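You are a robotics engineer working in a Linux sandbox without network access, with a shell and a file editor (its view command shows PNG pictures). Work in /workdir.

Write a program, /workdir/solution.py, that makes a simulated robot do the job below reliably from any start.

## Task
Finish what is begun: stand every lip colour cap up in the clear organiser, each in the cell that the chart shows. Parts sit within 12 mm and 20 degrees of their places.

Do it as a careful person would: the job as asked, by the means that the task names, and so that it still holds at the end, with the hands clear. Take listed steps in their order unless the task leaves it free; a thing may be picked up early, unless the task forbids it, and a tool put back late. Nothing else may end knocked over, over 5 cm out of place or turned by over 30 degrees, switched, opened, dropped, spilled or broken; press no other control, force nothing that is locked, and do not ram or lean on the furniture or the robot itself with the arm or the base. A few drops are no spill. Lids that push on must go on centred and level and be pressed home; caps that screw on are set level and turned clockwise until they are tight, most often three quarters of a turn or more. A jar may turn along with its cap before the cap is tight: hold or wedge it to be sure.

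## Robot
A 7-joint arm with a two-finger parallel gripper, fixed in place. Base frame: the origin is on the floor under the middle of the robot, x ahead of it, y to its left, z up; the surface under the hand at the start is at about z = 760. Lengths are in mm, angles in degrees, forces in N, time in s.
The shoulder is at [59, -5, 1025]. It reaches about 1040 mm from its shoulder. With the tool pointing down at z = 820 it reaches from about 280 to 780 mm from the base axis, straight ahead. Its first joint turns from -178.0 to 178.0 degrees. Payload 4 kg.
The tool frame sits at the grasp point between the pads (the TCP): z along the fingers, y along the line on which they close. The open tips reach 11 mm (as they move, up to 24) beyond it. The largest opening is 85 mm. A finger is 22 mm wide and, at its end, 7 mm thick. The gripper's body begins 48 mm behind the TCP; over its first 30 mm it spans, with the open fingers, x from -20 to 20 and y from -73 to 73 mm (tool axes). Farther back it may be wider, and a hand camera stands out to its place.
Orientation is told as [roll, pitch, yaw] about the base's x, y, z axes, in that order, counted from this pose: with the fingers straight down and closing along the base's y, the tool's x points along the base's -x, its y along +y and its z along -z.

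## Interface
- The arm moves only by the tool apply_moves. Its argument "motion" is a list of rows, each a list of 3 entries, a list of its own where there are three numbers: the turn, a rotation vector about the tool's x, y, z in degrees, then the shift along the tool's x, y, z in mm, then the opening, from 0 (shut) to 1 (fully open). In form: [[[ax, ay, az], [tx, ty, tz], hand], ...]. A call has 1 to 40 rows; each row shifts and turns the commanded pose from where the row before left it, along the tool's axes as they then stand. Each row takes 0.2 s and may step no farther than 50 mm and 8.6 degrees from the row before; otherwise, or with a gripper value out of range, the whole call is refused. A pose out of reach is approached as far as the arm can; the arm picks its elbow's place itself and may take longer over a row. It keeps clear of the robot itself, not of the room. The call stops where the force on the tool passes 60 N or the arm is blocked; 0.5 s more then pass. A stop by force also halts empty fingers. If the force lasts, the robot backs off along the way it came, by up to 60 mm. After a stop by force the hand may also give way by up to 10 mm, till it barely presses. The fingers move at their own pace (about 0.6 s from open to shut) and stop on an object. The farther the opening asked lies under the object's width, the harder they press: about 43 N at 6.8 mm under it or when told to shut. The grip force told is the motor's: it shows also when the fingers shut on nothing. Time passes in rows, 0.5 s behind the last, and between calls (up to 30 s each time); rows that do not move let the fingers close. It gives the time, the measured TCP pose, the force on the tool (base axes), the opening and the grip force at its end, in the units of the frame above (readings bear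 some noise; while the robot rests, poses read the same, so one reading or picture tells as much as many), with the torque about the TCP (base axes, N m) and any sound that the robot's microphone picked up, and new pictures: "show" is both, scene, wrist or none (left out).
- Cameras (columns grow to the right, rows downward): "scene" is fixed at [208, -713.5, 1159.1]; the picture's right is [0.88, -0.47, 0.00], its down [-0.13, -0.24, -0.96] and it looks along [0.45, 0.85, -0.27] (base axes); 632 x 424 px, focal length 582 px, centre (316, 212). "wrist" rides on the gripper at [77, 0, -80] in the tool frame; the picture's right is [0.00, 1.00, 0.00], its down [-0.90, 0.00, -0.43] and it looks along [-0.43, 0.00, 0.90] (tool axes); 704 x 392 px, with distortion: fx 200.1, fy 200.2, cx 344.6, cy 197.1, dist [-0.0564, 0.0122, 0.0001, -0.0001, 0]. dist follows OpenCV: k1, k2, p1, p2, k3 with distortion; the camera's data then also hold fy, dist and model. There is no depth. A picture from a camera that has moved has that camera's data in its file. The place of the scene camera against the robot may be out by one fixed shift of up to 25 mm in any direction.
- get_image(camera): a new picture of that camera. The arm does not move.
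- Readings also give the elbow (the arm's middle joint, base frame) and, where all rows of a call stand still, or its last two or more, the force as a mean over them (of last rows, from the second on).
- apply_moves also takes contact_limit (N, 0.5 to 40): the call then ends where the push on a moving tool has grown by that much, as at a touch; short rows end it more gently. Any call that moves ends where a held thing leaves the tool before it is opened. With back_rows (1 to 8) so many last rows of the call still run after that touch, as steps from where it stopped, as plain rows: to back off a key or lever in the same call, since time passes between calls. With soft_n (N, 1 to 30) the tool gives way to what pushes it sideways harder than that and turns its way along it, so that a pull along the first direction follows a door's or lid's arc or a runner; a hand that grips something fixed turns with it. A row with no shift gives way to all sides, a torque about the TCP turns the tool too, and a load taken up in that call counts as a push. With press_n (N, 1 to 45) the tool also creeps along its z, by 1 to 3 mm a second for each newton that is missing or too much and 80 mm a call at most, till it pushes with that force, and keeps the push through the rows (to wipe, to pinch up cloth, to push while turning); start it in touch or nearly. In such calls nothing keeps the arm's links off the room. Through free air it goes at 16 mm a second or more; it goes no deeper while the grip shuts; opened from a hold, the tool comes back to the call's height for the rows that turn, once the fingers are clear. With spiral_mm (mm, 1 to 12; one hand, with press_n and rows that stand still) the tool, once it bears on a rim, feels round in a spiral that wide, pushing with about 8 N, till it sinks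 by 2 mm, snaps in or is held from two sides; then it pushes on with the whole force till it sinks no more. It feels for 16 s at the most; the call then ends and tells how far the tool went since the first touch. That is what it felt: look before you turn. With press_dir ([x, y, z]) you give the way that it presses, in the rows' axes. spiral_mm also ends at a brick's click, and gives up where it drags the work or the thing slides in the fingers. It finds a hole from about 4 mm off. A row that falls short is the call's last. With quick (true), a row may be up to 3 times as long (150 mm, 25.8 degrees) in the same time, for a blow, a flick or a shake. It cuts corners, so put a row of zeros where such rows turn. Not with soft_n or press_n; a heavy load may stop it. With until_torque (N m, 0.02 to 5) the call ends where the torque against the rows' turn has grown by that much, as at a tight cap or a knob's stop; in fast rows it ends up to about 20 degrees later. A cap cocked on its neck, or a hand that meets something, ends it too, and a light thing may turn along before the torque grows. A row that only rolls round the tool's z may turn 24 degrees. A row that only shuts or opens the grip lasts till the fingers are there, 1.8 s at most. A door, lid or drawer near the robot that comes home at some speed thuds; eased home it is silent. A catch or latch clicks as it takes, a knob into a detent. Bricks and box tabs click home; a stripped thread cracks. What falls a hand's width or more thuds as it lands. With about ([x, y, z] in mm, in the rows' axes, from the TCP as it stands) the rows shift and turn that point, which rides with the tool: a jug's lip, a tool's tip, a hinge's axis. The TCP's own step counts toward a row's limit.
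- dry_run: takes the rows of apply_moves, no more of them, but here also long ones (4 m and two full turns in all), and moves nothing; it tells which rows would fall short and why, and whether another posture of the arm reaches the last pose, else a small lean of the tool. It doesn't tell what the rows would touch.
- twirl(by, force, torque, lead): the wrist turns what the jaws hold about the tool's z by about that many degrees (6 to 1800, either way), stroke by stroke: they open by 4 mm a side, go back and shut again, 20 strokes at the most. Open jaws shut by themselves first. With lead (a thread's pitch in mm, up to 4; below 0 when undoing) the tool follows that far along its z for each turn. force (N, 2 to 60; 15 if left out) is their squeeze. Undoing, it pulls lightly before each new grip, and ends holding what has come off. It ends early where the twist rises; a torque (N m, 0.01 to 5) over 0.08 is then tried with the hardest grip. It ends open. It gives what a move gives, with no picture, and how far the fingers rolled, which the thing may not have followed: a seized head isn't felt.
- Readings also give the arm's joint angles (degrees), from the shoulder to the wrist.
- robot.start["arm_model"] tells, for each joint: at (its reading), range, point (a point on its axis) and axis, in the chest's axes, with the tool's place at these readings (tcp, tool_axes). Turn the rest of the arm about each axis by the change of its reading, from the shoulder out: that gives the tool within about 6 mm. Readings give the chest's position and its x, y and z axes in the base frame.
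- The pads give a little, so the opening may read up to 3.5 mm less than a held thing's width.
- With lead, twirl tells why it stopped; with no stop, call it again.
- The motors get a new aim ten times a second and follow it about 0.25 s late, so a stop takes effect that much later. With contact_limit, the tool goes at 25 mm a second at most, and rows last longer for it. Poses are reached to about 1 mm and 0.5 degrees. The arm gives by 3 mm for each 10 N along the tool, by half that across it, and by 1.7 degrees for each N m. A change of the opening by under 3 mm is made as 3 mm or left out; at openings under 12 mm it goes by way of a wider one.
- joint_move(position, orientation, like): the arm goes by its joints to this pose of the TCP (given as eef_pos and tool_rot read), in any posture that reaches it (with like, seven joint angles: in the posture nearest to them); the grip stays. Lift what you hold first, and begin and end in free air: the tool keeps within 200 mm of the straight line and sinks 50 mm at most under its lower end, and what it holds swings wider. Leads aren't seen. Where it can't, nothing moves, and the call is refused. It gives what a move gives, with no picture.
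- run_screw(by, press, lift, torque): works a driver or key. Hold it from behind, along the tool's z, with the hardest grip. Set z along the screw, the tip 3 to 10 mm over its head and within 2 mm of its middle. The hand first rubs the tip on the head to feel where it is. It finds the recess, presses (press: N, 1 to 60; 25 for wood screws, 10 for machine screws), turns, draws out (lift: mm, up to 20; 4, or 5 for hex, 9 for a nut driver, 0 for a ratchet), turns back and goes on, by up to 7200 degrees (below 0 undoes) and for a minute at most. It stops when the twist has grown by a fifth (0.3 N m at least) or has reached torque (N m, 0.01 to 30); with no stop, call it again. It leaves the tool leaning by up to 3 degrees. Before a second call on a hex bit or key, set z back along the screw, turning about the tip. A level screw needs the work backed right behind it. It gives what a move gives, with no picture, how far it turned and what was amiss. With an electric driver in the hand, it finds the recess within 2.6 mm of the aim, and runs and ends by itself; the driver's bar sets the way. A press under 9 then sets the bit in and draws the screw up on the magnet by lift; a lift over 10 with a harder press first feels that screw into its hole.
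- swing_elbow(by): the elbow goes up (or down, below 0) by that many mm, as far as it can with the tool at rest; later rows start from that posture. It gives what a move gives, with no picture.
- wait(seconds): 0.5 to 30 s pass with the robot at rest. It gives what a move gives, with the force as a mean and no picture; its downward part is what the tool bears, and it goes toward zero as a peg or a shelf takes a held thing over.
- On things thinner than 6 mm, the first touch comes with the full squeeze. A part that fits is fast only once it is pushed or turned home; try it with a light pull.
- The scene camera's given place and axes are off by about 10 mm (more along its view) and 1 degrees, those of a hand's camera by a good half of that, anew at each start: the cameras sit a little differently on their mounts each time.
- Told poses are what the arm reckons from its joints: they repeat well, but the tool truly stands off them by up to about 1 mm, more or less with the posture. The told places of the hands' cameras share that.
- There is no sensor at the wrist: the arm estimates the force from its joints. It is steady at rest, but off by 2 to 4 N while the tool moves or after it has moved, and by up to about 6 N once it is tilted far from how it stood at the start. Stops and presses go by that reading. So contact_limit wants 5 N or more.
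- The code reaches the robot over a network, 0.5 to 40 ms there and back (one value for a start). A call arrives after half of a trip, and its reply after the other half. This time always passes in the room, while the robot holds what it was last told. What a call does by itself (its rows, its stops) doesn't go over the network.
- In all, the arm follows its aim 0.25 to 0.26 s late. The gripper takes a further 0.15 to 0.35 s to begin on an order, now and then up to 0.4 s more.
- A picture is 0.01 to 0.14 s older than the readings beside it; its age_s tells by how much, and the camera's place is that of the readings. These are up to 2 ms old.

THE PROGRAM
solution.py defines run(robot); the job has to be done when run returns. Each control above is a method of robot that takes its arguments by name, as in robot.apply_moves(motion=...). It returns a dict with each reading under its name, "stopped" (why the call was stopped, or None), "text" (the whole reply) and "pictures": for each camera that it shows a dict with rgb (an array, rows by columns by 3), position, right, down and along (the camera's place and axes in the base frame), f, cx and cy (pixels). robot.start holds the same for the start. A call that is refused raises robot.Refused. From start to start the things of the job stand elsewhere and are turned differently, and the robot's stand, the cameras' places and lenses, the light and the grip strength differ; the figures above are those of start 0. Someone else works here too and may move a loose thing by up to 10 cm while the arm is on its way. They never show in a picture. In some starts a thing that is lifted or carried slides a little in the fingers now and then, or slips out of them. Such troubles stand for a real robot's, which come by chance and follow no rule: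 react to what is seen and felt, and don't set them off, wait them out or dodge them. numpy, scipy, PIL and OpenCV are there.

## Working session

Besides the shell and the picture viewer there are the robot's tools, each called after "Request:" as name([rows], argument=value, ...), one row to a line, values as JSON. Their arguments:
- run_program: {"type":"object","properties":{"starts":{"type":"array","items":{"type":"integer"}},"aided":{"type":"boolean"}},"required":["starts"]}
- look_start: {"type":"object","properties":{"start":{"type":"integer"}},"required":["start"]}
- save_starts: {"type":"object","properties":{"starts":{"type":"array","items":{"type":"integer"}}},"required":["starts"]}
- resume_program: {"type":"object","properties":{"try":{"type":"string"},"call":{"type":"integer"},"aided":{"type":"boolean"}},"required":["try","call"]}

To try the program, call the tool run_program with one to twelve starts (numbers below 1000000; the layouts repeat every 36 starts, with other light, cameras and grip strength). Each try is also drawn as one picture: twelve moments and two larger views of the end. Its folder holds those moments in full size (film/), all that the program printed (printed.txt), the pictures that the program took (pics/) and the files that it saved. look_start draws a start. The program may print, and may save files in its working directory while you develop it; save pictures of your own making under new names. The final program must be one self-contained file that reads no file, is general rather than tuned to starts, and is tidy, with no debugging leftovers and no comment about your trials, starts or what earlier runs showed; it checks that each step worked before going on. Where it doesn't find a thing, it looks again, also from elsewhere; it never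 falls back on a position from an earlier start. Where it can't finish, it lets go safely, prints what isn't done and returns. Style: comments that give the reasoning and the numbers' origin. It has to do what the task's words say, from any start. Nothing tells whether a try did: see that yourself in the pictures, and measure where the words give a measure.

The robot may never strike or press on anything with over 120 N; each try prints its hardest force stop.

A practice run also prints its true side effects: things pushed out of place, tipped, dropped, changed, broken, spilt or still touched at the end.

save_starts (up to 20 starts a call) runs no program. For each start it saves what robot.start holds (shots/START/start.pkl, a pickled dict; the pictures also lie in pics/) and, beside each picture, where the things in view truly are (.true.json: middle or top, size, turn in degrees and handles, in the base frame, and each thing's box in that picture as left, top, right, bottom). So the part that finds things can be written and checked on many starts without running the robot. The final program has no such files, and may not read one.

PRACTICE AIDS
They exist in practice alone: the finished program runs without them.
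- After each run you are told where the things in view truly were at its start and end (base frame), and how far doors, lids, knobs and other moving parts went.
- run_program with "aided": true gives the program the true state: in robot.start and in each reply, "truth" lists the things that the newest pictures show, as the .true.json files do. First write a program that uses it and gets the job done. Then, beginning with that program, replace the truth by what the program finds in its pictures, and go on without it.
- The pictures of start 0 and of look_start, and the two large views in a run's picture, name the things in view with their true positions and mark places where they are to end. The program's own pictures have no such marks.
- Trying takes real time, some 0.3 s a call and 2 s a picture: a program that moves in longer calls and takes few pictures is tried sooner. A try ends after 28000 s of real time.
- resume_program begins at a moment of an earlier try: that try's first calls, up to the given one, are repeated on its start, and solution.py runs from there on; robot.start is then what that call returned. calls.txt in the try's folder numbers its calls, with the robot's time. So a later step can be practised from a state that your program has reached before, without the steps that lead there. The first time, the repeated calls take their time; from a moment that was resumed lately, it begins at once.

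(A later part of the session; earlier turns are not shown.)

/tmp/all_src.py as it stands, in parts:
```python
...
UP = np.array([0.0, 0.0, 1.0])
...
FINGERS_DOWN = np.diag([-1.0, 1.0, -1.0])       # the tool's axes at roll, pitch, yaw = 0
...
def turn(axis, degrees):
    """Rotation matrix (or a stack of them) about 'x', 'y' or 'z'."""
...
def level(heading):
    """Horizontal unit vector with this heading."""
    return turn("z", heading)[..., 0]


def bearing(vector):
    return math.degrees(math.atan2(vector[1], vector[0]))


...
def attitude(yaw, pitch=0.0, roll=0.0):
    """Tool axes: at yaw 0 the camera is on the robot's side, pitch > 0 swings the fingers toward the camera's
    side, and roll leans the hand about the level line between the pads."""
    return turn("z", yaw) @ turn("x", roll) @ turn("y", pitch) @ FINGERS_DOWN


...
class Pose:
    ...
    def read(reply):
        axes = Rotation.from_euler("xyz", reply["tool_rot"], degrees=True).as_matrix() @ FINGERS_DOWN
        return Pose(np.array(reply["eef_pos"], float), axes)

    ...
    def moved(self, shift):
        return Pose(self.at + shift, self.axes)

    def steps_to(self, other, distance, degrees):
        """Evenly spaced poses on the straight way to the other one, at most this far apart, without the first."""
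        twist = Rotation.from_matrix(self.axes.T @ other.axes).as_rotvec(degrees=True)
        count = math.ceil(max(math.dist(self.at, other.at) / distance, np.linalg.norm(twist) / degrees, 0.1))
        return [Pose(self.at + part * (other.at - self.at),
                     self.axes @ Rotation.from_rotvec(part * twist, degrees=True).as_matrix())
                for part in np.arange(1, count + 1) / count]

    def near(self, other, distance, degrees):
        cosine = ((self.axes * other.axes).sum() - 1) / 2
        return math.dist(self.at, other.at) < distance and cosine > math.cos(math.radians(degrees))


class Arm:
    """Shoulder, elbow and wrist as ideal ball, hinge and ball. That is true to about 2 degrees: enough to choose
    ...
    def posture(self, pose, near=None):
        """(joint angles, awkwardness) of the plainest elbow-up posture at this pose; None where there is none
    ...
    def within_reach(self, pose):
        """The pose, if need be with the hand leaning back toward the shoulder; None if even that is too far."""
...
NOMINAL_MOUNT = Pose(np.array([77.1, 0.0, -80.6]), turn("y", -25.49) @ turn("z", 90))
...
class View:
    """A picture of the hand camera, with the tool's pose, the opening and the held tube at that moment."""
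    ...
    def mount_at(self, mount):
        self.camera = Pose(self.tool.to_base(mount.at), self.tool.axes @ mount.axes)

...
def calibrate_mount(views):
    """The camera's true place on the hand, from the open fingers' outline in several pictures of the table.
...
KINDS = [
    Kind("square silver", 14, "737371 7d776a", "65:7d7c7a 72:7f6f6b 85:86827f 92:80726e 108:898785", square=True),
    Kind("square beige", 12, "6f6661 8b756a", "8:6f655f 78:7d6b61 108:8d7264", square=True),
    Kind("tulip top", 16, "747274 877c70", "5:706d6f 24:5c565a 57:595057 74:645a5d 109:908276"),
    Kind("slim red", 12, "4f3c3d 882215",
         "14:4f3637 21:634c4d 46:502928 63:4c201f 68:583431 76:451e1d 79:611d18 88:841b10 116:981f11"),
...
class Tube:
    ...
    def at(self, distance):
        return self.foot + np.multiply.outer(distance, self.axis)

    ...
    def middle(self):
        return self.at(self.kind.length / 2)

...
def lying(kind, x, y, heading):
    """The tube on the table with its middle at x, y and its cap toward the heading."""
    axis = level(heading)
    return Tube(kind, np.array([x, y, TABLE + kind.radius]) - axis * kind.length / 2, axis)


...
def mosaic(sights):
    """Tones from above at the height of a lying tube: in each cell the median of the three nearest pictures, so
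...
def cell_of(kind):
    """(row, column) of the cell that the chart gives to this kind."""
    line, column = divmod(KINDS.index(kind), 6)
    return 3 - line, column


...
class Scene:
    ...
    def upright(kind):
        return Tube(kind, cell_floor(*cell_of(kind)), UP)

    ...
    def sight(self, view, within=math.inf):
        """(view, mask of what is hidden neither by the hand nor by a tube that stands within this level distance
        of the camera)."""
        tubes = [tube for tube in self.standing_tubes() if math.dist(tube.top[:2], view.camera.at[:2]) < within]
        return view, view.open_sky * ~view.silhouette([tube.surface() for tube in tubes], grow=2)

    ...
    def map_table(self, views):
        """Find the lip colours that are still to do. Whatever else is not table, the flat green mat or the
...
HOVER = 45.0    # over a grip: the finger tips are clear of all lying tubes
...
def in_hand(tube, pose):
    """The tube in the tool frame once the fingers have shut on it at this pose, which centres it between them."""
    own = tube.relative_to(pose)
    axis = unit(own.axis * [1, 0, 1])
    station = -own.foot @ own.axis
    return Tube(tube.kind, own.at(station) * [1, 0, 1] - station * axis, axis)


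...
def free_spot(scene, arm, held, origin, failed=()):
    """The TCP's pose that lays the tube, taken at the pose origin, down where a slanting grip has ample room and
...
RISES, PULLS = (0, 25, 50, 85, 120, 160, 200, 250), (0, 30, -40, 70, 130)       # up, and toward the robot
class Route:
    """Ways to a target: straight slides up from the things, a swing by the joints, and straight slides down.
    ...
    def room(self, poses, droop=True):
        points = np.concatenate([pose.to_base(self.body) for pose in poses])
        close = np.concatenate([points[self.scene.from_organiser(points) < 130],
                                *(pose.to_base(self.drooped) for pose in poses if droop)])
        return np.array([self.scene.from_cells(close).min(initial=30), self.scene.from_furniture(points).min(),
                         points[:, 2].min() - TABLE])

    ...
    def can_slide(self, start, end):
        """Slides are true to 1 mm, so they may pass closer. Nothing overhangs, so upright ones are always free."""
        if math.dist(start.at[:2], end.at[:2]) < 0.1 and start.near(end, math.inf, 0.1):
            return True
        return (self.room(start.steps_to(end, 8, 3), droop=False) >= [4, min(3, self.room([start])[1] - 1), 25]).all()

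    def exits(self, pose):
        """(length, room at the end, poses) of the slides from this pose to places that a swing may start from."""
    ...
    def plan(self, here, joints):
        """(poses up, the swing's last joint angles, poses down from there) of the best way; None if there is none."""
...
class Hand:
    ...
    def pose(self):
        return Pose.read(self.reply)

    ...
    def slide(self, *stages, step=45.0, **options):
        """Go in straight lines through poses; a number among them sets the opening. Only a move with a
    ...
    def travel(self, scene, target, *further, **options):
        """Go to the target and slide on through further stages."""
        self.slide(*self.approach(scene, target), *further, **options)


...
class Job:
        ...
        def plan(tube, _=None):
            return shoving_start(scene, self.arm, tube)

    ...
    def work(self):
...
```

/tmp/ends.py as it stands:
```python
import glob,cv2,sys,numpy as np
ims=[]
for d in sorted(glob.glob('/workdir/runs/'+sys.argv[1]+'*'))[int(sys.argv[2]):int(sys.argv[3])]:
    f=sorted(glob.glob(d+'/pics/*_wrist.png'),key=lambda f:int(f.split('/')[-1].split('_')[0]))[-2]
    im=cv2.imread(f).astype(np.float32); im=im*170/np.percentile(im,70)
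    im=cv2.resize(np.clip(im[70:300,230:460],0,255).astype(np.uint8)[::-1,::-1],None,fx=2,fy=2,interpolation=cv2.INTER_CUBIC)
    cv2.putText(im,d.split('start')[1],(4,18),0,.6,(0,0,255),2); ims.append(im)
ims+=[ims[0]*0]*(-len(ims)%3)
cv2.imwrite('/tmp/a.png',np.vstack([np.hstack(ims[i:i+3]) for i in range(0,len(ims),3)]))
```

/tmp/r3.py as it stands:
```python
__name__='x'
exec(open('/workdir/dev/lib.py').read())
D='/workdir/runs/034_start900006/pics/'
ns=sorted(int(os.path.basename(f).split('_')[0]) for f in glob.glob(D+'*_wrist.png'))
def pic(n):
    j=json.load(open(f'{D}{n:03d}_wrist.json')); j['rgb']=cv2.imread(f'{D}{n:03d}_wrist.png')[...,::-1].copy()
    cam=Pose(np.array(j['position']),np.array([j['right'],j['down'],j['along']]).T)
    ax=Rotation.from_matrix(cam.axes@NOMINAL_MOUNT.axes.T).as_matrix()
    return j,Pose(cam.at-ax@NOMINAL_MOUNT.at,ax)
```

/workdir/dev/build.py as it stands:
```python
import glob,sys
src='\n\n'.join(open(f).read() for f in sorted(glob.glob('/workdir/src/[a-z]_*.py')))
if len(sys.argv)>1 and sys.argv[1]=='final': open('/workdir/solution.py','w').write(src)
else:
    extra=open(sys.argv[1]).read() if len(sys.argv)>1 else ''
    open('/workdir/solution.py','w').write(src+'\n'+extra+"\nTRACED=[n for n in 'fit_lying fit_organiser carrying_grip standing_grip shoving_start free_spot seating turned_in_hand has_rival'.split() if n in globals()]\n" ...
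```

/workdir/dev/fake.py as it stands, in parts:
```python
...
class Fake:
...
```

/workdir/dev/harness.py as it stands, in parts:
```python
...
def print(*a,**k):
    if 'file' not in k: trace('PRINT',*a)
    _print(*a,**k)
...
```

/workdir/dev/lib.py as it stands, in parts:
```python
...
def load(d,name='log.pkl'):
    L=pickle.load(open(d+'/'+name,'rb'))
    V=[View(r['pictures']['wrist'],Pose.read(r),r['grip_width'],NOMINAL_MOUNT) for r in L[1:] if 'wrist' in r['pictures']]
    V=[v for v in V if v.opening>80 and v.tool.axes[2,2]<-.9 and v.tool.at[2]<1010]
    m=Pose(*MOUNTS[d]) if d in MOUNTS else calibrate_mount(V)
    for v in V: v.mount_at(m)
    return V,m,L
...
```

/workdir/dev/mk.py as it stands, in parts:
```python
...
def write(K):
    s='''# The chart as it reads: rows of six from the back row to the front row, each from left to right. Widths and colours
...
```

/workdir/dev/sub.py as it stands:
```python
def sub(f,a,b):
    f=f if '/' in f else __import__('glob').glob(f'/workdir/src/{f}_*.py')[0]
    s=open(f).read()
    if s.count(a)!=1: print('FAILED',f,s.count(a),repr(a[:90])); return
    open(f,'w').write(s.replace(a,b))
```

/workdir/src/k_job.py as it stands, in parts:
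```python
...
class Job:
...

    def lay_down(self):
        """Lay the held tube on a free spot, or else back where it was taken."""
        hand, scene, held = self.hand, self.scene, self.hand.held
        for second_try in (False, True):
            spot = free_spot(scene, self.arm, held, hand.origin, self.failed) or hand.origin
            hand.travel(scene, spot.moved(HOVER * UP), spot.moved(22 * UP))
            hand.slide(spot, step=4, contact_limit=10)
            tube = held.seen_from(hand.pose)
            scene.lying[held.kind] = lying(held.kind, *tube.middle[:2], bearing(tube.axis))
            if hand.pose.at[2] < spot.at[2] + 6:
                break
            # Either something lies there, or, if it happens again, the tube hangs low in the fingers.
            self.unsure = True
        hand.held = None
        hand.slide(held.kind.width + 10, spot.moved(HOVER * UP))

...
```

```bash
cd /workdir; cat > /tmp/r5.py <<'E'
exec(open('/tmp/r3.py').read())
views=[View(*pic(n),85,NOMINAL_MOUNT) for n in ns if 422<=n<=433]
m=calibrate_mount(views)
for v in views: v.mount_at(m)
org=Pose(np.array([479.,-33,760]),turn('z',-2)); row=[k for k in KINDS if cell_of(k)[0]==0]
S=Scene(org,{k:Scene.upright(k) for k in KINDS if cell_of(k)[0]>=2},{},None); S.map_table(views)
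S.standing={k:Scene.upright(k) for k in KINDS if k not in row[2:]}; gold=row[-1]
tube=S.lying[gold]; S.lying={k:t for k,t in S.lying.items() if k in row[2:5]}
arm=Arm(pickle.load(open('/workdir/shots/6/start.pkl','rb'))); here=pic(633)[1]; origin=here.moved(-45*UP); held=in_hand(tube,origin)
pickle.dump((S.furniture,{k.name:(t.foot,t.axis) for k,t in S.lying.items()},(tube.foot,tube.axis)),open('/tmp/s6.pkl','wb'))
spot=free_spot(S,arm,held,origin); print('spot',spot.at,bearing(spot.axes[:,0]))
r=Route(S,arm,16,held,spot.moved(HOVER*UP)); j=arm.posture(here)[0]; print(j,r.room([here]))
ex=r.exits(here); print('exits',len(ex),'arrivals',len(r.arrivals),'plan',r.plan(here,j))
for e in ex: print(round(e[0]),e[1].round(),e[2][-1].at.round())
inward=-level(bearing(here.at))
for rise,pull in itertools.product((0,25,85,160),PULLS):
    s=arm.within_reach(here.moved(rise*UP+pull*inward)); print(rise,pull,s and (r.room([s]).round(),r.room(here.steps_to(s,8,3),False).round(),r.can_slide(here,s)),end=' | ')
r=Route(S,arm,26,None,Pose(np.array([520.,-190,975]),attitude(180,20))); print('\nempty',bool(r.plan(here,j)))
E
OMP_NUM_THREADS=1 timeout 100 python /tmp/r5.py
```

```text
spot [575.59 265.94 790.25] 19.750275507421694
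[ -33.71   62.88   -4.46   46.72  -20.33   54.9  -142.44] [30.    1.78 45.18]
exits 23 arrivals 37 plan ([Pose(at=array([ 731.26, -300.87, 1085.25]), axes=array([[-0.83,  0.01,  0.56],
       [ 0.07,  0.99,  0.09],
       [-0.56,  0.11, -0.82]]))], array([ 32.04,  41.33,   0.  ,  61.35,   6.06, 103.33,  -9.84]), [Pose(at=array([457.58, 211.42, 995.25]), axes=array([[ 0.86,  0.41, -0.32],
       [ 0.31, -0.9 , -0.32],
       [-0.41,  0.18, -0.89]])), Pose(at=array([575.59, 265.94, 835.25]), axes=array([[ 0.86,  0.41, -0.32],
       [ 0.31, -0.9 , -0.32],
       [-0.41,  0.18, -0.89]]))])
28 [30. 13. 45.] [ 731. -301.  835.]
35 [30.  6. 70.] [ 759. -312.  860.]
53 [30. 14. 70.] [ 731. -301.  860.]
60 [30.  8. 95.] [ 759. -312.  885.]
78 [30. 16. 95.] [ 731. -301.  885.]
124 [30.  4. 84.] [ 796. -327.  885.]
95 [ 30.  15. 130.] [ 759. -312.  920.]
113 [ 30.  16. 130.] [ 731. -301.  920.]
159 [ 30.   8. 119.] [ 796. -327.  920.]
130 [ 30.  19. 165.] [ 759. -312.  955.]
148 [ 30.  16. 165.] [ 731. -301.  955.]
194 [ 30.   8. 154.] [ 796. -327.  955.]
170 [ 30.  19. 205.] [ 759. -312.  995.]
188 [ 30.  16. 205.] [ 731. -301.  995.]
234 [ 30.   8. 194.] [ 796. -327.  995.]
250 [ 30.  22. 234.] [ 759. -312. 1035.]
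228 [ 30.  16. 245.] [ 731. -301. 1035.]
274 [ 30.  14. 234.] [ 796. -327. 1035.]
252 [ 30.   7. 245.] [ 694. -286. 1035.]
300 [ 30.  25. 284.] [ 759. -312. 1085.]
318 [ 30.  23. 284.] [ 731. -301. 1085.]
324 [ 30.  14. 274.] [ 796. -327. 1085.]
302 [ 30.  11. 295.] [ 694. -286. 1085.]
0 0 (array([30.,  2., 45.]), array([30.,  2., 45.]), True) | 0 30 (array([30., 13., 45.]), array([30.,  3., 45.]), np.True_) | 0 -40 (array([ 30., -11.,  45.]), array([ 30., -11.,  45.]), np.False_) | 0 70 (array([30., -6., 45.]), array([30., -6., 45.]), np.False_) | 0 130 (array([ 30., -10.,  45.]), array([ 30., -10.,  45.]), np.False_) | 25 0 (array([30.,  6., 70.]), array([30.,  2., 51.]), True) | 25 30 (array([30., 14., 70.]), array([30.,  4., 50.]), np.True_) | 25 -40 (array([30., -6., 70.]), array([30., -7., 49.]), np.False_) | 25 70 (array([30., -6., 70.]), array([30., -6., 48.]), np.False_) | 25 130 (array([ 30., -10.,  70.]), array([ 30., -10.,  47.]), np.False_) | 85 0 (array([ 30.,  15., 130.]), array([30.,  3., 53.]), True) | 85 30 (array([ 30.,  16., 130.]), array([30.,  3., 52.]), np.True_) | 85 -40 (array([ 30.,   8., 119.]), array([30.,  2., 52.]), np.True_) | 85 70 (array([ 30.,  -6., 130.]), array([30., -6., 51.]), np.False_) | 85 130 (array([ 30., -10., 130.]), array([ 30., -10.,  49.]), np.False_) | 160 0 (array([ 30.,  19., 205.]), array([30.,  4., 53.]), True) | 160 30 (array([ 30.,  16., 205.]), array([30.,  3., 53.]), np.True_) | 160 -40 (array([ 30.,   8., 194.]), array([30.,  3., 53.]), np.True_) | 160 70 (array([ 30.,  -2., 205.]), array([30., -5., 52.]), np.False_) | 160 130 (array([ 30., -10., 205.]), array([ 30., -10.,  51.]), np.False_) | 
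empty True
```

```bash
cd /workdir; python - <<'E'
exec(open('dev/sub.py').read())
sub('k','''    def lay_down(self):
        """Lay the held tube on a free spot, or else back where it was taken."""
        hand, scene, held = self.hand, self.scene, self.hand.held
        for second_try in (False, True):
            spot = free_spot(scene, self.arm, held, hand.origin, self.failed) or hand.origin
            hand.travel(scene, spot.moved(HOVER * UP), spot.moved(22 * UP))
''','''    def carry_to_spot(self):
        """Take the held tube to just over a free spot, or else over where it was taken. Returns the pose that lays
        it down there."""
        hand, scene = self.hand, self.scene
        spot = free_spot(scene, self.arm, hand.held, hand.origin, self.failed) or hand.origin
        try:
            hand.travel(scene, spot.moved(HOVER * UP), spot.moved(22 * UP))
        except NoWay:       # this grip leaves no room to swing the tube out, so the next has to be another
            spot = hand.origin
            self.failed.append(spot)
            if not hand.pose.near(spot.moved(HOVER * UP), 5, 5):
                hand.travel(scene, spot.moved(HOVER * UP))
            hand.slide(spot.moved(22 * UP))
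        return spot

    def lay_down(self):
        """Lay the held tube on the table and let go of it."""
        hand, scene, held = self.hand, self.scene, self.hand.held
        for _ in range(2):
            spot = self.carry_to_spot()
''')
E
cat > /tmp/r6.py <<'E'
__name__='x'
exec(open('/workdir/dev/fake.py').read())
fur,ly,g=pickle.load(open('/tmp/s6.pkl','rb')); row=[k for k in KINDS if cell_of(k)[0]==0]; gold=row[-1]
_plan0=Route.plan
def plan(s,*a):
    r=_plan0(s,*a)
    if r is None: print('  no plan, held',len(s.drooped)>0,'from',a[0].at.round(),flush=True)
    return r
Route.plan=plan
_take=Job.take
def take(s,t,gr): print('take',t.kind.name,gr.pose.at.round(),Rotation.from_matrix(gr.pose.axes@FINGERS_DOWN).as_euler('xyz',degrees=True).round(),flush=True); _take(s,t,gr)
Job.take=take
for worse in map(float,sys.argv[1:]):
    print('--- furniture nearer by',worse)
    S=Scene(Pose(np.array([479.,-33,760]),turn('z',-2)),{k:Scene.upright(k) for k in KINDS if k not in row[2:]},{k:Tube(k,*ly[k.name]) for k in row[2:5]},fur-worse)
    S.lying[gold]=Tube(gold,*g); st=pickle.load(open('/workdir/shots/6/start.pkl','rb'))
    R=Fake(Arm(st),st); J=Job(R); R.job=J; J.scene=S; J.done.update(S.standing); J.work(); print('held',J.hand.held,R.n,R.min.round())
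E
(OMP_NUM_THREADS=1 timeout 100 python /tmp/r6.py 0 3 > /tmp/o1 2>&1 & OMP_NUM_THREADS=1 timeout 100 python /tmp/r6.py 1.5 5 > /tmp/o2 2>&1; wait); cat /tmp/o1 /tmp/o2 | cut -c1-150 | head -90
```

```text
--- furniture nearer by 0.0
take brown, gold cap [ 729. -312.  790.] [ 10. -12.  -3.]
Traceback (most recent call last):
  File "/tmp/r6.py", line 17, in <module>
    R=Fake(Arm(st),st); J=Job(R); R.job=J; J.scene=S; J.done.update(S.standing); J.work(); print('held',J.hand.held,R.n,R.min.round())
                                                                                 ~~~~~~^^
  File "/tmp/all_src.py", line 1914, in work
    self.attempt(self.next_step)
    ~~~~~~~~~~~~^^^^^^^^^^^^^^^^
  File "/tmp/all_src.py", line 1904, in attempt
    step()
    ~~~~^^
  File "/tmp/all_src.py", line 1891, in next_step
    self.search(kind)
    ~~~~~~~~~~~^^^^^^
  File "/tmp/all_src.py", line 1818, in search
    stray = scene.find_stray(self.views, kind)
  File "/tmp/all_src.py", line 1044, in find_stray
    bare, points = bare_table(mosaic(sights)), map_points(TABLE + 8)
                              ~~~~~~^^^^^^^^
  File "/tmp/all_src.py", line 726, in mosaic
    tones = np.take_along_axis(np.array(tones), order[..., None], axis=0)
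ValueError: `indices` and `arr` must have the same number of dimensions
--- furniture nearer by 1.5
take brown, gold cap [ 729. -312.  790.] [ 10. -12.  -3.]
Traceback (most recent call last):
  File "/tmp/r6.py", line 17, in <module>
    R=Fake(Arm(st),st); J=Job(R); R.job=J; J.scene=S; J.done.update(S.standing); J.work(); print('held',J.hand.held,R.n,R.min.round())
                                                                                 ~~~~~~^^
  File "/tmp/all_src.py", line 1914, in work
    self.attempt(self.next_step)
    ~~~~~~~~~~~~^^^^^^^^^^^^^^^^
  File "/tmp/all_src.py", line 1904, in attempt
    step()
    ~~~~^^
  File "/tmp/all_src.py", line 1891, in next_step
    self.search(kind)
    ~~~~~~~~~~~^^^^^^
  File "/tmp/all_src.py", line 1818, in search
    stray = scene.find_stray(self.views, kind)
  File "/tmp/all_src.py", line 1044, in find_stray
    bare, points = bare_table(mosaic(sights)), map_points(TABLE + 8)
                              ~~~~~~^^^^^^^^
  File "/tmp/all_src.py", line 726, in mosaic
    tones = np.take_along_axis(np.array(tones), order[..., None], axis=0)
ValueError: `indices` and `arr` must have the same number of dimensions
```

```bash
cd /workdir; python - <<'E'
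s=open('/tmp/r6.py').read()
s=s.replace("for worse in map","""def _se(s,k): print('search',k.name,[(t.kind.name,t.middle.round()) for t in s.scene.lying.values()]); s.done.add(k)
Job.search=_se
_sh=Job.shove
def sh(s,t): print('shove',t.kind.name,t.middle.round()); _sh(s,t)
Job.shove=sh
_p1=Route.plan
def p2(s,here,j):
    if FORCE and len(s.drooped) and here.at[1]<-280 and not s.target.at[1]<-280 and FORCE[0]>0: FORCE[0]-=1; print('  forced no plan'); return None
    return _p1(s,here,j)
Route.plan=p2
for worse in map""").replace("    print('--- furn","    FORCE=[2 if worse<2 else 0]\n    print('--- furn")
open('/tmp/r6.py','w').write(s)
E
(OMP_NUM_THREADS=1 timeout 80 python /tmp/r6.py 0 3 > /tmp/o1 2>&1 & OMP_NUM_THREADS=1 timeout 80 python /tmp/r6.py 5 8 > /tmp/o2 2>&1; wait); cat /tmp/o1 /tmp/o2 | cut -c1-190 | head -90
```

```text
--- furniture nearer by 0.0
take brown, gold cap [ 729. -312.  790.] [ 10. -12.  -3.]
  forced no plan
take brown, gold cap [ 729. -312.  790.] [-10.  12. 177.]
shove peach, lemon [ 732. -263.  769.]
search peach, lemon [('lilac cap, no lemon', array([ 548., -182.,  769.])), ('square pink lipstick', array([ 617., -289.,  770.])), ('brown, gold cap', array([ 530., -340.,  768.]))]
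take lilac cap, no lemon [ 545. -182.  788.] [-10.   0.  91.]
take lilac cap, no lemon [ 621. -141.  780.] [   0.   66. -166.]
take square pink lipstick [ 576. -286.  787.] [  0. -36.  -5.]
  forced no plan
take square pink lipstick [ 576. -286.  787.] [  0.  36. 175.]
  no plan, held True from [ 576. -286.  832.]
take square pink lipstick [ 592. -287.  787.] [  0.  36. 175.]
take square pink lipstick [432. 314. 781.] [   0.   64. -171.]
take brown, gold cap [ 490. -314.  781.] [  0.  64. 147.]
All lip colours stand in their cells.
held None 153 [19.  5. 57.]
--- furniture nearer by 3.0
take brown, gold cap [ 729. -312.  790.] [ 10. -12.  -3.]
--- furniture nearer by 5.0
take brown, gold cap [ 729. -312.  790.] [ 10. -12.  -3.]
shove peach, lemon [ 732. -263.  769.]
search peach, lemon [('lilac cap, no lemon', array([ 548., -182.,  769.])), ('square pink lipstick', array([ 617., -289.,  770.])), ('brown, gold cap', array([605., 335., 768.]))]
take lilac cap, no lemon [ 545. -182.  788.] [-10.   0.  91.]
take lilac cap, no lemon [552. 355. 780.] [   0.   66. -147.]
take square pink lipstick [ 575. -289.  790.] [ 12. -35. -12.]
  no plan, held True from [ 575. -289.  835.]
take square pink lipstick [ 575. -289.  790.] [-12.  35. 168.]
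  no plan, held True from [ 575. -289.  835.]
take square pink lipstick [ 573. -289.  790.] [ 10. -12.  -7.]
  no plan, held True from [ 573. -289.  835.]
take square pink lipstick [ 573. -289.  790.] [-10.  12. 173.]
  no plan, held True from [ 573. -289.  835.]
take square pink lipstick [ 575. -289.  790.] [ 12. -35. -12.]
  no plan, held True from [ 575. -289.  835.]
take square pink lipstick [ 575. -289.  790.] [-12.  35. 168.]
```

```bash
cd /workdir; python - <<'E'
exec(open('dev/sub.py').read())
sub('k','''        except NoWay:       # this grip leaves no room to swing the tube out, so the next has to be another
            spot = hand.origin
''','''        except NoWay:       # another grip, or a map from other places, may leave room to swing the tube out
            spot, self.unsure = hand.origin, True
''')
E
cat > /tmp/r7.py <<'E'
exec(open('/tmp/r3.py').read())
views=[View(*pic(n),85,NOMINAL_MOUNT) for n in ns if 422<=n<=433]; m=calibrate_mount(views)
out=[]
for lo,hi in ((422,433),(394,404)):
    views=[View(*pic(n),85,m) for n in ns if lo<=n<=hi]
    S=Scene(Pose(np.array([479.,-33,760]),turn('z',-2)),{k:Scene.upright(k) for k in KINDS if cell_of(k)[0]>=2},{},None); S.map_table(views)
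    t=mosaic([S.sight(v) for v in views])[...,0]; t=np.nan_to_num(t); lo_,hi_=np.percentile(t,[2,98]); im=np.dstack([np.clip((t-lo_)/(hi_-lo_),0,1)*255]*3).astype(np.uint8); im[S.furniture<0,2]=255; im[S.furniture<0,0]//=2
    out.append(cv2.resize(im,None,fx=640/im.shape[1],fy=640/im.shape[1]))
    print([(t.kind.name[:8],t.middle[:2].round()) for t in S.lying.values() if t.middle[1]<-150])
cv2.imwrite('/tmp/a.png',np.hstack(out))
E
OMP_NUM_THREADS=1 timeout 60 python /tmp/r7.py
cat > /tmp/extra.py <<'E'
BUDGET=480
_FORCE=[1]; _p1=Route.plan
def _p2(s,here,j):
    if len(s.drooped) and _FORCE[0] and any(c=='Job.carry_to_spot' for c in _CTX): _FORCE[0]-=1; print('forced no plan'); return None
    return _p1(s,here,j)
Route.plan=_p2
E
python dev/build.py /tmp/extra.py
```

```text
[('cream, c', array([ 628., -316.])), ('red, sil', array([ 629., -156.])), ('lilac ca', array([ 548., -182.])), ('peach, l', array([ 732., -263.])), ('square p', array([ 617., -289.])), ('brown, g', array([ 729., -308.]))]
[('red, sil', array([ 631., -155.])), ('lilac ca', array([ 548., -182.])), ('peach, l', array([ 732., -261.])), ('square p', array([ 617., -290.])), ('brown, g', array([ 729., -308.]))]
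```

View /tmp/a.png

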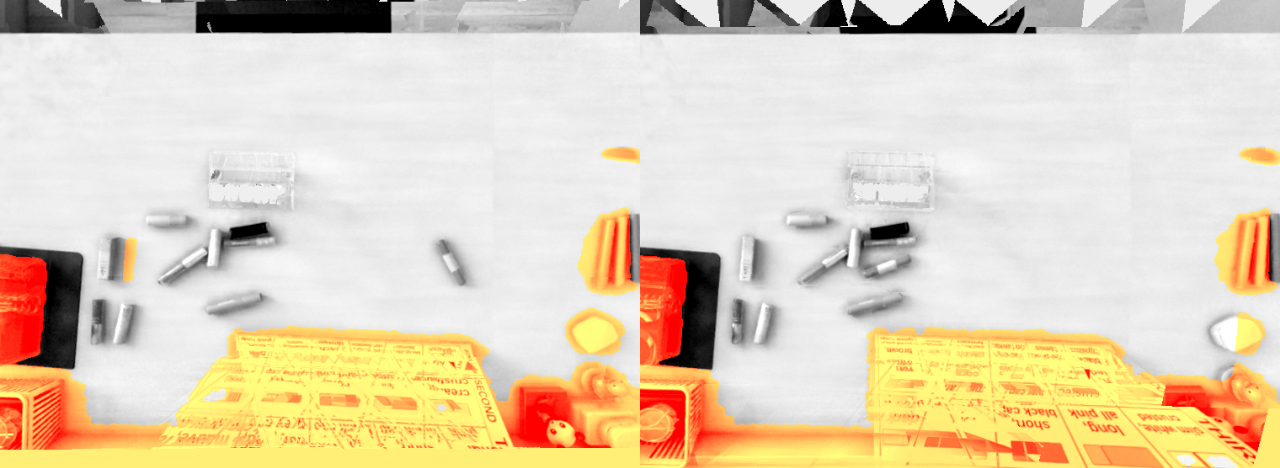

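Request:
resume_program(try="034_start900006", call=1, aided=true)

```text
start 900006: the program ran to its end; ended at 305 s after 118 calls; force stops 0; side effects: lip blackcap1 is still touched; lip blackcap1/cap is still touched; picture: runs/035_start900006/film.png
truly, at the start (base frame, mm): clear lipstick organiser middle [479.0, -33.0, 791.0], turned -92.0 degrees; black lipstick middle [568.0, -15.0, 770.0], turned -166.0 degrees; pale pink lemon-print lip gloss middle [611.0, -91.0, 769.0], turned 76.0 degrees; lilac-cap lip gloss middle [549.0, -192.0, 769.0], turned 1.0 degrees; peach lemon-print lip gloss middle [721.0, -259.0, 769.0], turned -103.0 degrees; square pink lipstick middle [593.0, -287.0, 771.0], turned -95.0 degrees; gold-cap lip gloss middle [716.0, -307.0, 768.0], turned -92.0 degrees; crusted cream lip oil middle [683.0, 131.0, 768.0], turned 81.0 degrees; silver-cap lip gloss middle [638.0, -168.0, 768.0], turned 24.0 degrees; purple lip cream middle [701.0, -75.0, 768.0], turned 14.0 degrees; coral and pink lip tint middle [620.0, -35.0, 768.0], turned -161.0 degrees; flower-cap lip gloss middle [606.0, -49.0, 767.0], turned 15.0 degrees; red-striped lip tint middle [631.0, -196.0, 769.0], turned 24.0 degrees; crusted white lip tint middle [687.0, 112.0, 766.0], turned 82.0 degrees; clear pink lip gloss middle [790.0, -143.0, 768.0], turned -75.0 degrees; short pink black-cap lip gloss middle [672.0, 74.0, 768.0], turned 83.0 degrees
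truly, at the end (base frame, mm): clear lipstick organiser middle [479.0, -33.0, 791.0], turned -92.0 degrees; black lipstick middle [568.0, -15.0, 770.0], turned -166.0 degrees; pale pink lemon-print lip gloss middle [611.0, -91.0, 769.0], turned 76.0 degrees; lilac-cap lip gloss middle [549.0, -192.0, 769.0], turned 1.0 degrees; peach lemon-print lip gloss middle [721.0, -259.0, 769.0], turned -103.0 degrees; square pink lipstick middle [593.0, -287.0, 771.0], turned -95.0 degrees; gold-cap lip gloss middle [716.0, -307.0, 768.0], turned -92.0 degrees; crusted cream lip oil middle [683.0, 131.0, 768.0], turned 81.0 degrees; silver-cap lip gloss middle [638.0, -168.0, 768.0], turned 24.0 degrees; purple lip cream middle [701.0, -75.0, 768.0], turned 14.0 degrees; coral and pink lip tint middle [620.0, -35.0, 768.0], turned -161.0 degrees; flower-cap lip gloss middle [606.0, -49.0, 767.0], turned 15.0 degrees; red-striped lip tint middle [631.0, -196.0, 769.0], turned 24.0 degrees; crusted white lip tint middle [687.0, 113.0, 766.0], turned 83.0 degrees; clear pink lip gloss middle [790.0, -143.0, 768.0], turned -75.0 degrees; short pink black-cap lip gloss middle [672.0, 68.0, 839.0], turned 83.0 degrees
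forced no plan
Looking again: short, black cap was hemmed in.
DEV BUDGET OVER
```

```bash
cd /workdir; python dev/build.py final; cp solution.py /tmp/final_035.py; grep -E "PRINT|^>" runs/035_start900006/trace.txt | cut -c1-130 | head -60; grep -A14 -B3 "forced no plan" runs/035_start900006/trace.txt | cut -c1-150; python /tmp/ends.py 034 0 6; cp /tmp/a.png /tmp/a1.png; python /tmp/ends.py 034 6 12; cp /tmp/a.png /tmp/a2.png
```

```text
> Job.survey 
> Job.advance square beige
>> Job.aim <square beige [ 753.4 -207.4  766. ] h-4.0 z0.00> G(P[ 738.  -206.3  785.1][  0.   0. 176.] w20.0 room3.0 cost0.0)
>>> Job.refit <square beige [ 753.4 -207.4  766. ] h-4.0 z0.00>
>> Job.take <square beige [ 754.2 -207.5  766. ] h-3.6 z0.00> G(P[ 738.8 -206.5  785.1][  0.    0.  176.4] w20.0 room3.0 cost-0.7)
> Job.lay_down 
>> Job.carry_to_spot 
PRINT forced no plan
> Job.survey 
>> Job.inspect 
> Job.advance square beige
>> Job.aim <square beige [ 755.  -207.5  766. ] h-3.8 z0.00> G(P[ 757.7 -207.6  786.9][  0.   12.  176.2] w20.0 room3.0 cost0.2)
>>> Job.refit <square beige [ 755.  -207.5  766. ] h-3.8 z0.00>
>> Job.take <square beige [ 755.  -207.8  766. ] h-3.8 z0.00> G(P[ 757.7 -207.9  786.9][  0.   12.  176.2] w20.0 room3.0 cost-0.5)
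> Job.lay_down 
>> Job.carry_to_spot 
> Job.advance square beige
>> Job.aim <square beige [635.5 290.1 766. ] h-155.3 z0.00> G(P[581.8 265.4 781.5][  -0.    62.  -155.3] w20.0 room3.0 cost0.0)
>>> Job.refit <square beige [635.5 290.1 766. ] h-155.3 z0.00>
>> Job.take <square beige [634.2 289.1 766. ] h-154.9 z0.00> G(P[580.6 264.1 781.5][   0.    62.  -154.9] w20.0 room3.0 cost0.0)
>> Job.insert 
> Job.advance short, black cap
>> Job.aim <mauve, pink cap [645.5  59.9 767. ] h176.6 z0.00> G(P[584.4  63.6 785.1][  0.    0.  176.6] w22.0 room3.0 cost1.5)
>>> Job.refit <mauve, pink cap [645.5  59.9 767. ] h176.6 z0.00>
>> Job.take <mauve, pink cap [645.9  59.9 767. ] h175.8 z0.00> G(P[584.9  64.4 785.1][  0.    0.  175.8] w22.0 room3.0 cost0.8)
> Job.lay_down 
>> Job.carry_to_spot 
> Job.advance short, black cap
>> Job.aim <short, black cap [656.4  79.8 768. ] h173.2 z0.00> G(P[631.7  79.8 785.1][  0.    0.  173.2] w18.0 room-2.0 cost5.2)
>>> Job.refit <short, black cap [656.4  79.8 768. ] h173.2 z0.00>
>> Job.take <short, black cap [656.3  79.2 768. ] h173.2 z0.00> G(P[625.5  79.9 785.1][  0.    0.  173.2] w18.0 room-2.0 cost4.6)
PRINT Looking again: short, black cap was hemmed in.
> Job.survey 
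> Job.advance short, black cap
>> Job.aim <short, black cap [655.4  69.8 768. ] h173.8 z0.00> G(P[655.6  71.8 785.1][ 0.   0.  -6.2] w20.0 room-0.0 cost3.1)
>>> Job.refit <short, black cap [655.4  69.8 768. ] h173.8 z0.00>
>> Job.take <short, black cap [655.4  70.1 768. ] h173.8 z0.00> G(P[649.4  71.7 785.1][ 0.   0.  -6.2] w22.0 room1.6 cost0.8)
> Job.lay_down 
>> Job.carry_to_spot 
PRINT DEV BUDGET OVER
> Job.lay_down 
>> Job.carry_to_spot 
    free_spot -> P[649.1 296.4 785.2][ 0.1  0.  24.5] 0.2s
PRINT forced no plan
    Route.plan -> None 0.0s
   #17 apply w75 c53 [739.0, -205.7, 807.3] [0.1, 0.3, 176.4] F [-0.9, 0.2, -0.5] g 12.0 22.7 J [-17  71   0  28   0  81  13]   
   Job.carry_to_spot -> P[ 738.8 -206.   785.2][  0.1   0.  176.4] 0.2s
   #18 apply w79 c55 [739.5, -206.6, 785.8] [0.4, -0.1, 176.4] F [-0.5, -0.3, -0.3] g 12.0 22.9 J [-17  72   0  28   0  80  13]   
   #19 apply w81 c57 [739.4, -206.1, 829.9] [-0.2, 0.0, 176.4] F [-0.1, -0.5, 0.1] g 22.4 0.0 J [-17  71   0  24   0  85  13]   
> Job.survey 
   Route.plan -> ((P[ 710.5 -198.   854.9][ -0.2   0.  176.4]), [-34.4  25.   -0.   91.4 -15.1  47.8  43.1], (P[ 545. -260.  975.][  0.  20. 180.])) 0
   #20 apply w82 c58 [709.8, -197.7, 854.9] [-0.1, 0.0, 176.4] F [0.2, -1.6, 0.8] g 22.4 0.1 J [-17  62   0  39   0  79  13]   
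   #21 joint w84 c60 [643.9, -240.0, 925.7] [-2.7, 10.3, 179.5] F [-0.4, -0.3, 0.6] g 22.4 0.1 J [-26  43  -1  65  -7  63  28]   
   #22 joint w86 c62 [544.9, -260.0, 975.6] [0.0, 20.0, -179.8] F [0.6, -0.4, 1.2] g 22.4 0.0 J [-35  25   0  91 -15  48  43]   
   #23 apply w87 c63 [545.0, -259.7, 974.1] [0.0, 19.9, 179.7] F [0.7, -0.5, 1.3] g 22.4 0.1 J [-34  25   0  91 -15  48  43]   
   #24 apply w91 c64 [544.8, -260.1, 975.4] [0.0, 19.9, -179.8] F [0.7, -0.2, 1.3] g 84.8 0.1 J [-35  25   0  91 -15  48  43] PIC  
   #25 apply w94 c66 [705.1, -260.3, 974.9] [0.0, 20.0, -179.9] F [-0.8, -1.7, 1.8] g 84.8 0.1 J [-25  44   2  58 -12  61  31] PIC  
   #26 apply w97 c68 [705.8, -69.4, 975.3] [0.0, 20.2, 179.7] F [-1.2, -0.2, 0.7] g 84.8 0.0 J [-4 36  5 73 -7 52 11] PIC  
```

View /tmp/a1.png

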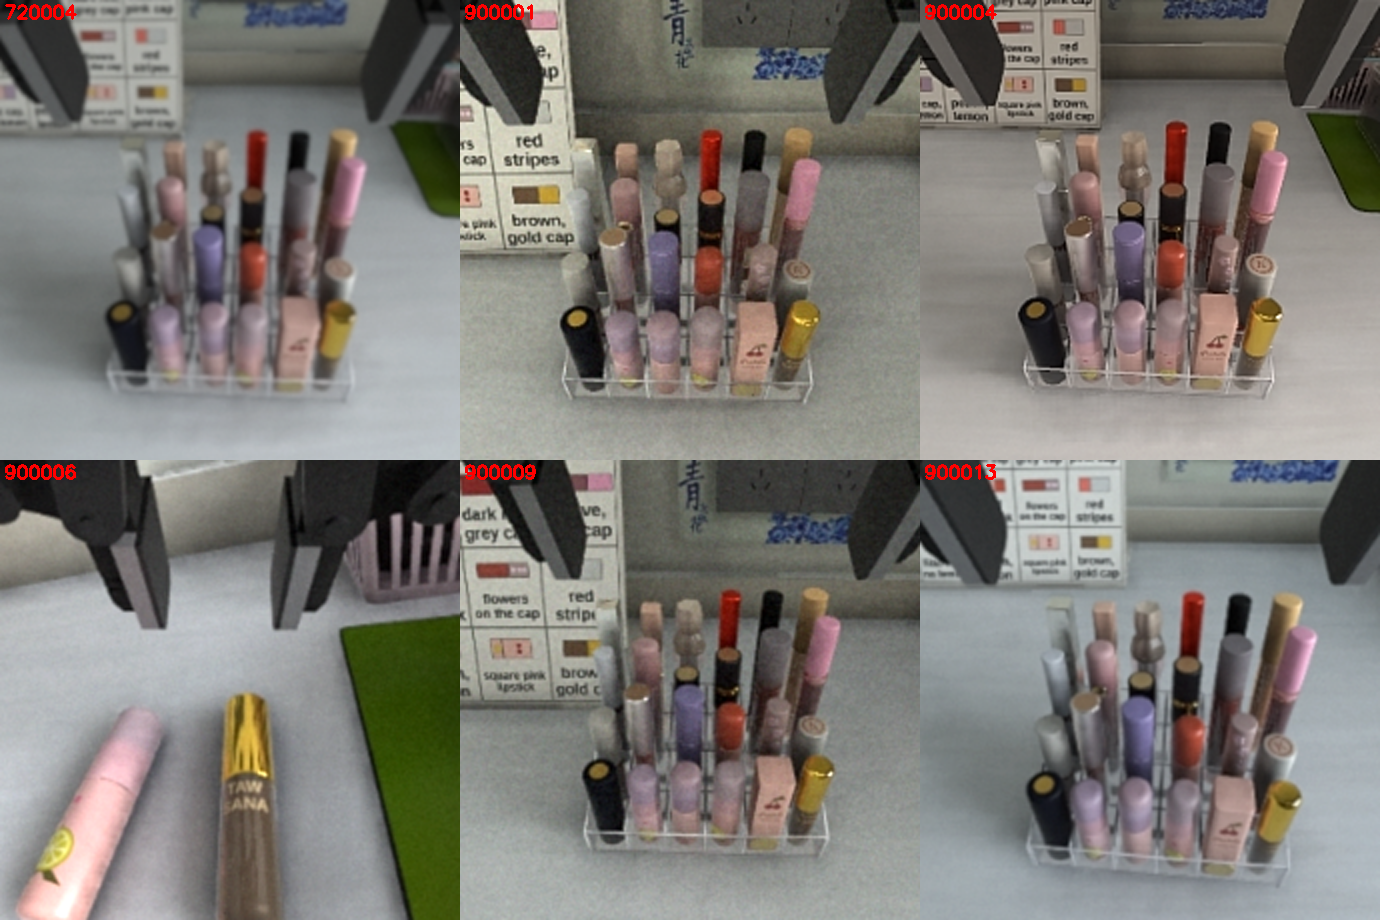

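View /tmp/a2.png

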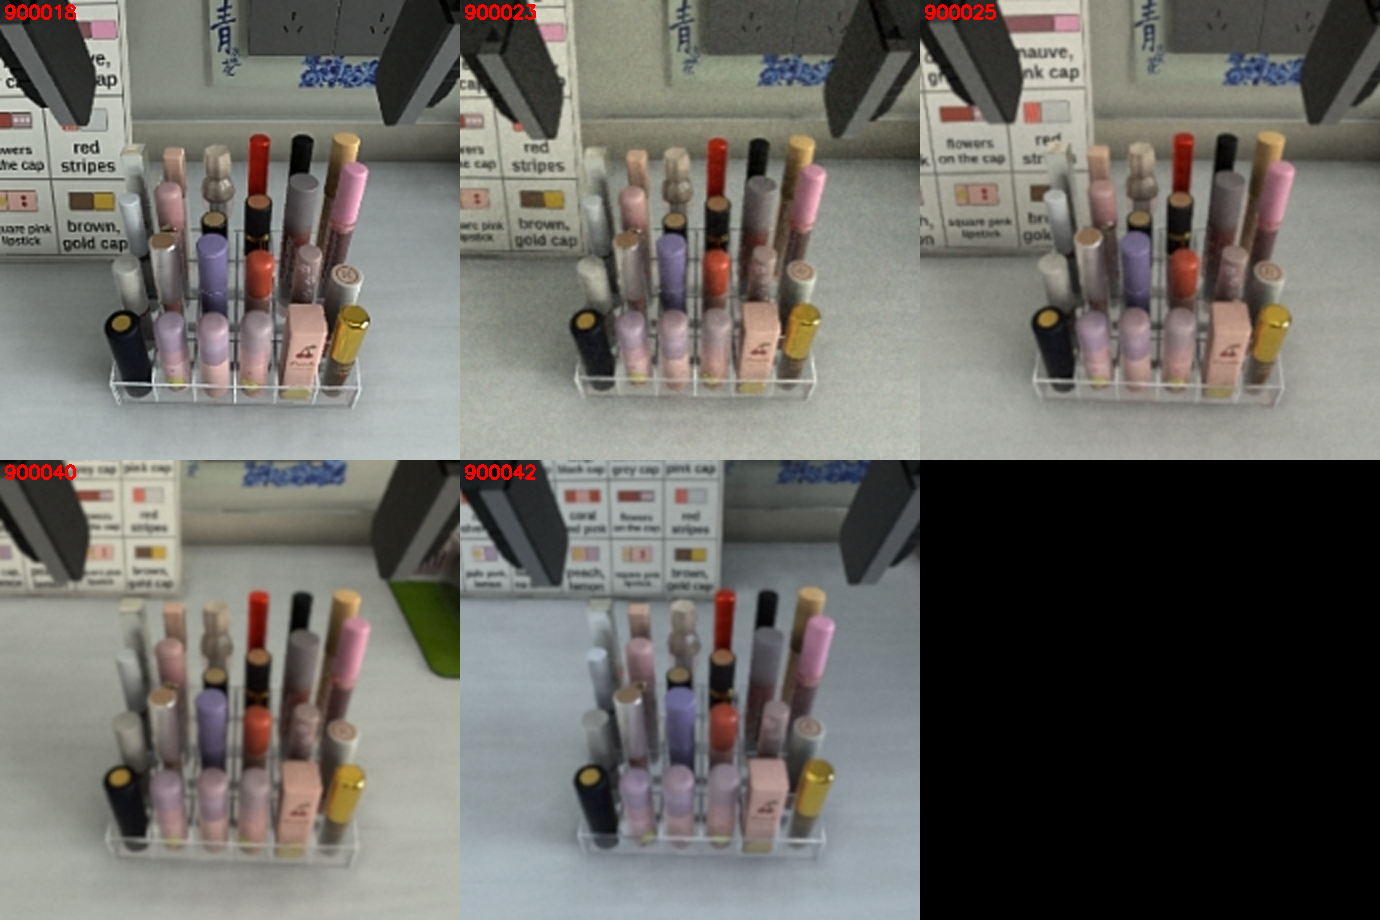

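```bash
cd /workdir; cmp solution.py /tmp/final_035.py && diff /tmp/final_034.py solution.py; echo "long lines: $(awk 'length>120' solution.py | wc -l)"; grep -c -E "_Proxy|pickle|truth|BUDGET|[^a-z_]open\(" solution.py; (cd /tmp && python -c "import runpy;print(callable(runpy.run_path('/workdir/solution.py')['run']))"); (OMP_NUM_THREADS=1 timeout 200 python dev/fake.py 13 > /tmp/o1 2>&1 & OMP_NUM_THREADS=1 timeout 200 python dev/fake.py 1 > /tmp/o2 2>&1; wait); cut -c1-160 /tmp/o1 /tmp/o2; cat runs/034_*/printed.txt | sed -E 's/.*(slipped|hemmed|no longer|no way).*/\1/' | sort | uniq -c
```

```text
1711a1712,1726
>     def carry_to_spot(self):
>         """Take the held tube to just over a free spot, or else over where it was taken. Returns the pose that lays
>         it down there."""
>         hand, scene = self.hand, self.scene
>         spot = free_spot(scene, self.arm, hand.held, hand.origin, self.failed) or hand.origin
>         try:
>             hand.travel(scene, spot.moved(HOVER * UP), spot.moved(22 * UP))
>         except NoWay:       # another grip, or a map from other places, may leave room to swing the tube out
>             spot, self.unsure = hand.origin, True
>             self.failed.append(spot)
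>             if not hand.pose.near(spot.moved(HOVER * UP), 5, 5):
>                 hand.travel(scene, spot.moved(HOVER * UP))
>             hand.slide(spot.moved(22 * UP))
>         return spot
> 
1713c1728
<         """Lay the held tube on a free spot, or else back where it was taken."""
---
>         """Lay the held tube on the table and let go of it."""
1715,1717c1730,1731
<         for second_try in (False, True):
<             spot = free_spot(scene, self.arm, held, hand.origin, self.failed) or hand.origin
<             hand.travel(scene, spot.moved(HOVER * UP), spot.moved(22 * UP))
---
>         for _ in range(2):
>             spot = self.carry_to_spot()
long lines: 0
0
True
All lip colours stand in their cells.
010_start13 76s plan 76 0.7 4.3 calls 575 sim 1066 24 swing [13.  9. 50.] top [124. 288.] [('slide', array([30., -9., 47.])), ('reach', array([ 566.,  -57., 100
All lip colours stand in their cells.
005_start1 73s plan 76 0.6 5.8 calls 592 sim 1139 24 swing [23. 12. 50.] top [ 99. 245.] []
     10 All lip colours stand in their cells.
      1 Not seen standing in its cell: lilac cap, no lemon; peach, lemon; square pink lipstick; brown, gold cap
     23 hemmed
      1 no longer
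     43 no way
      5 slipped
```

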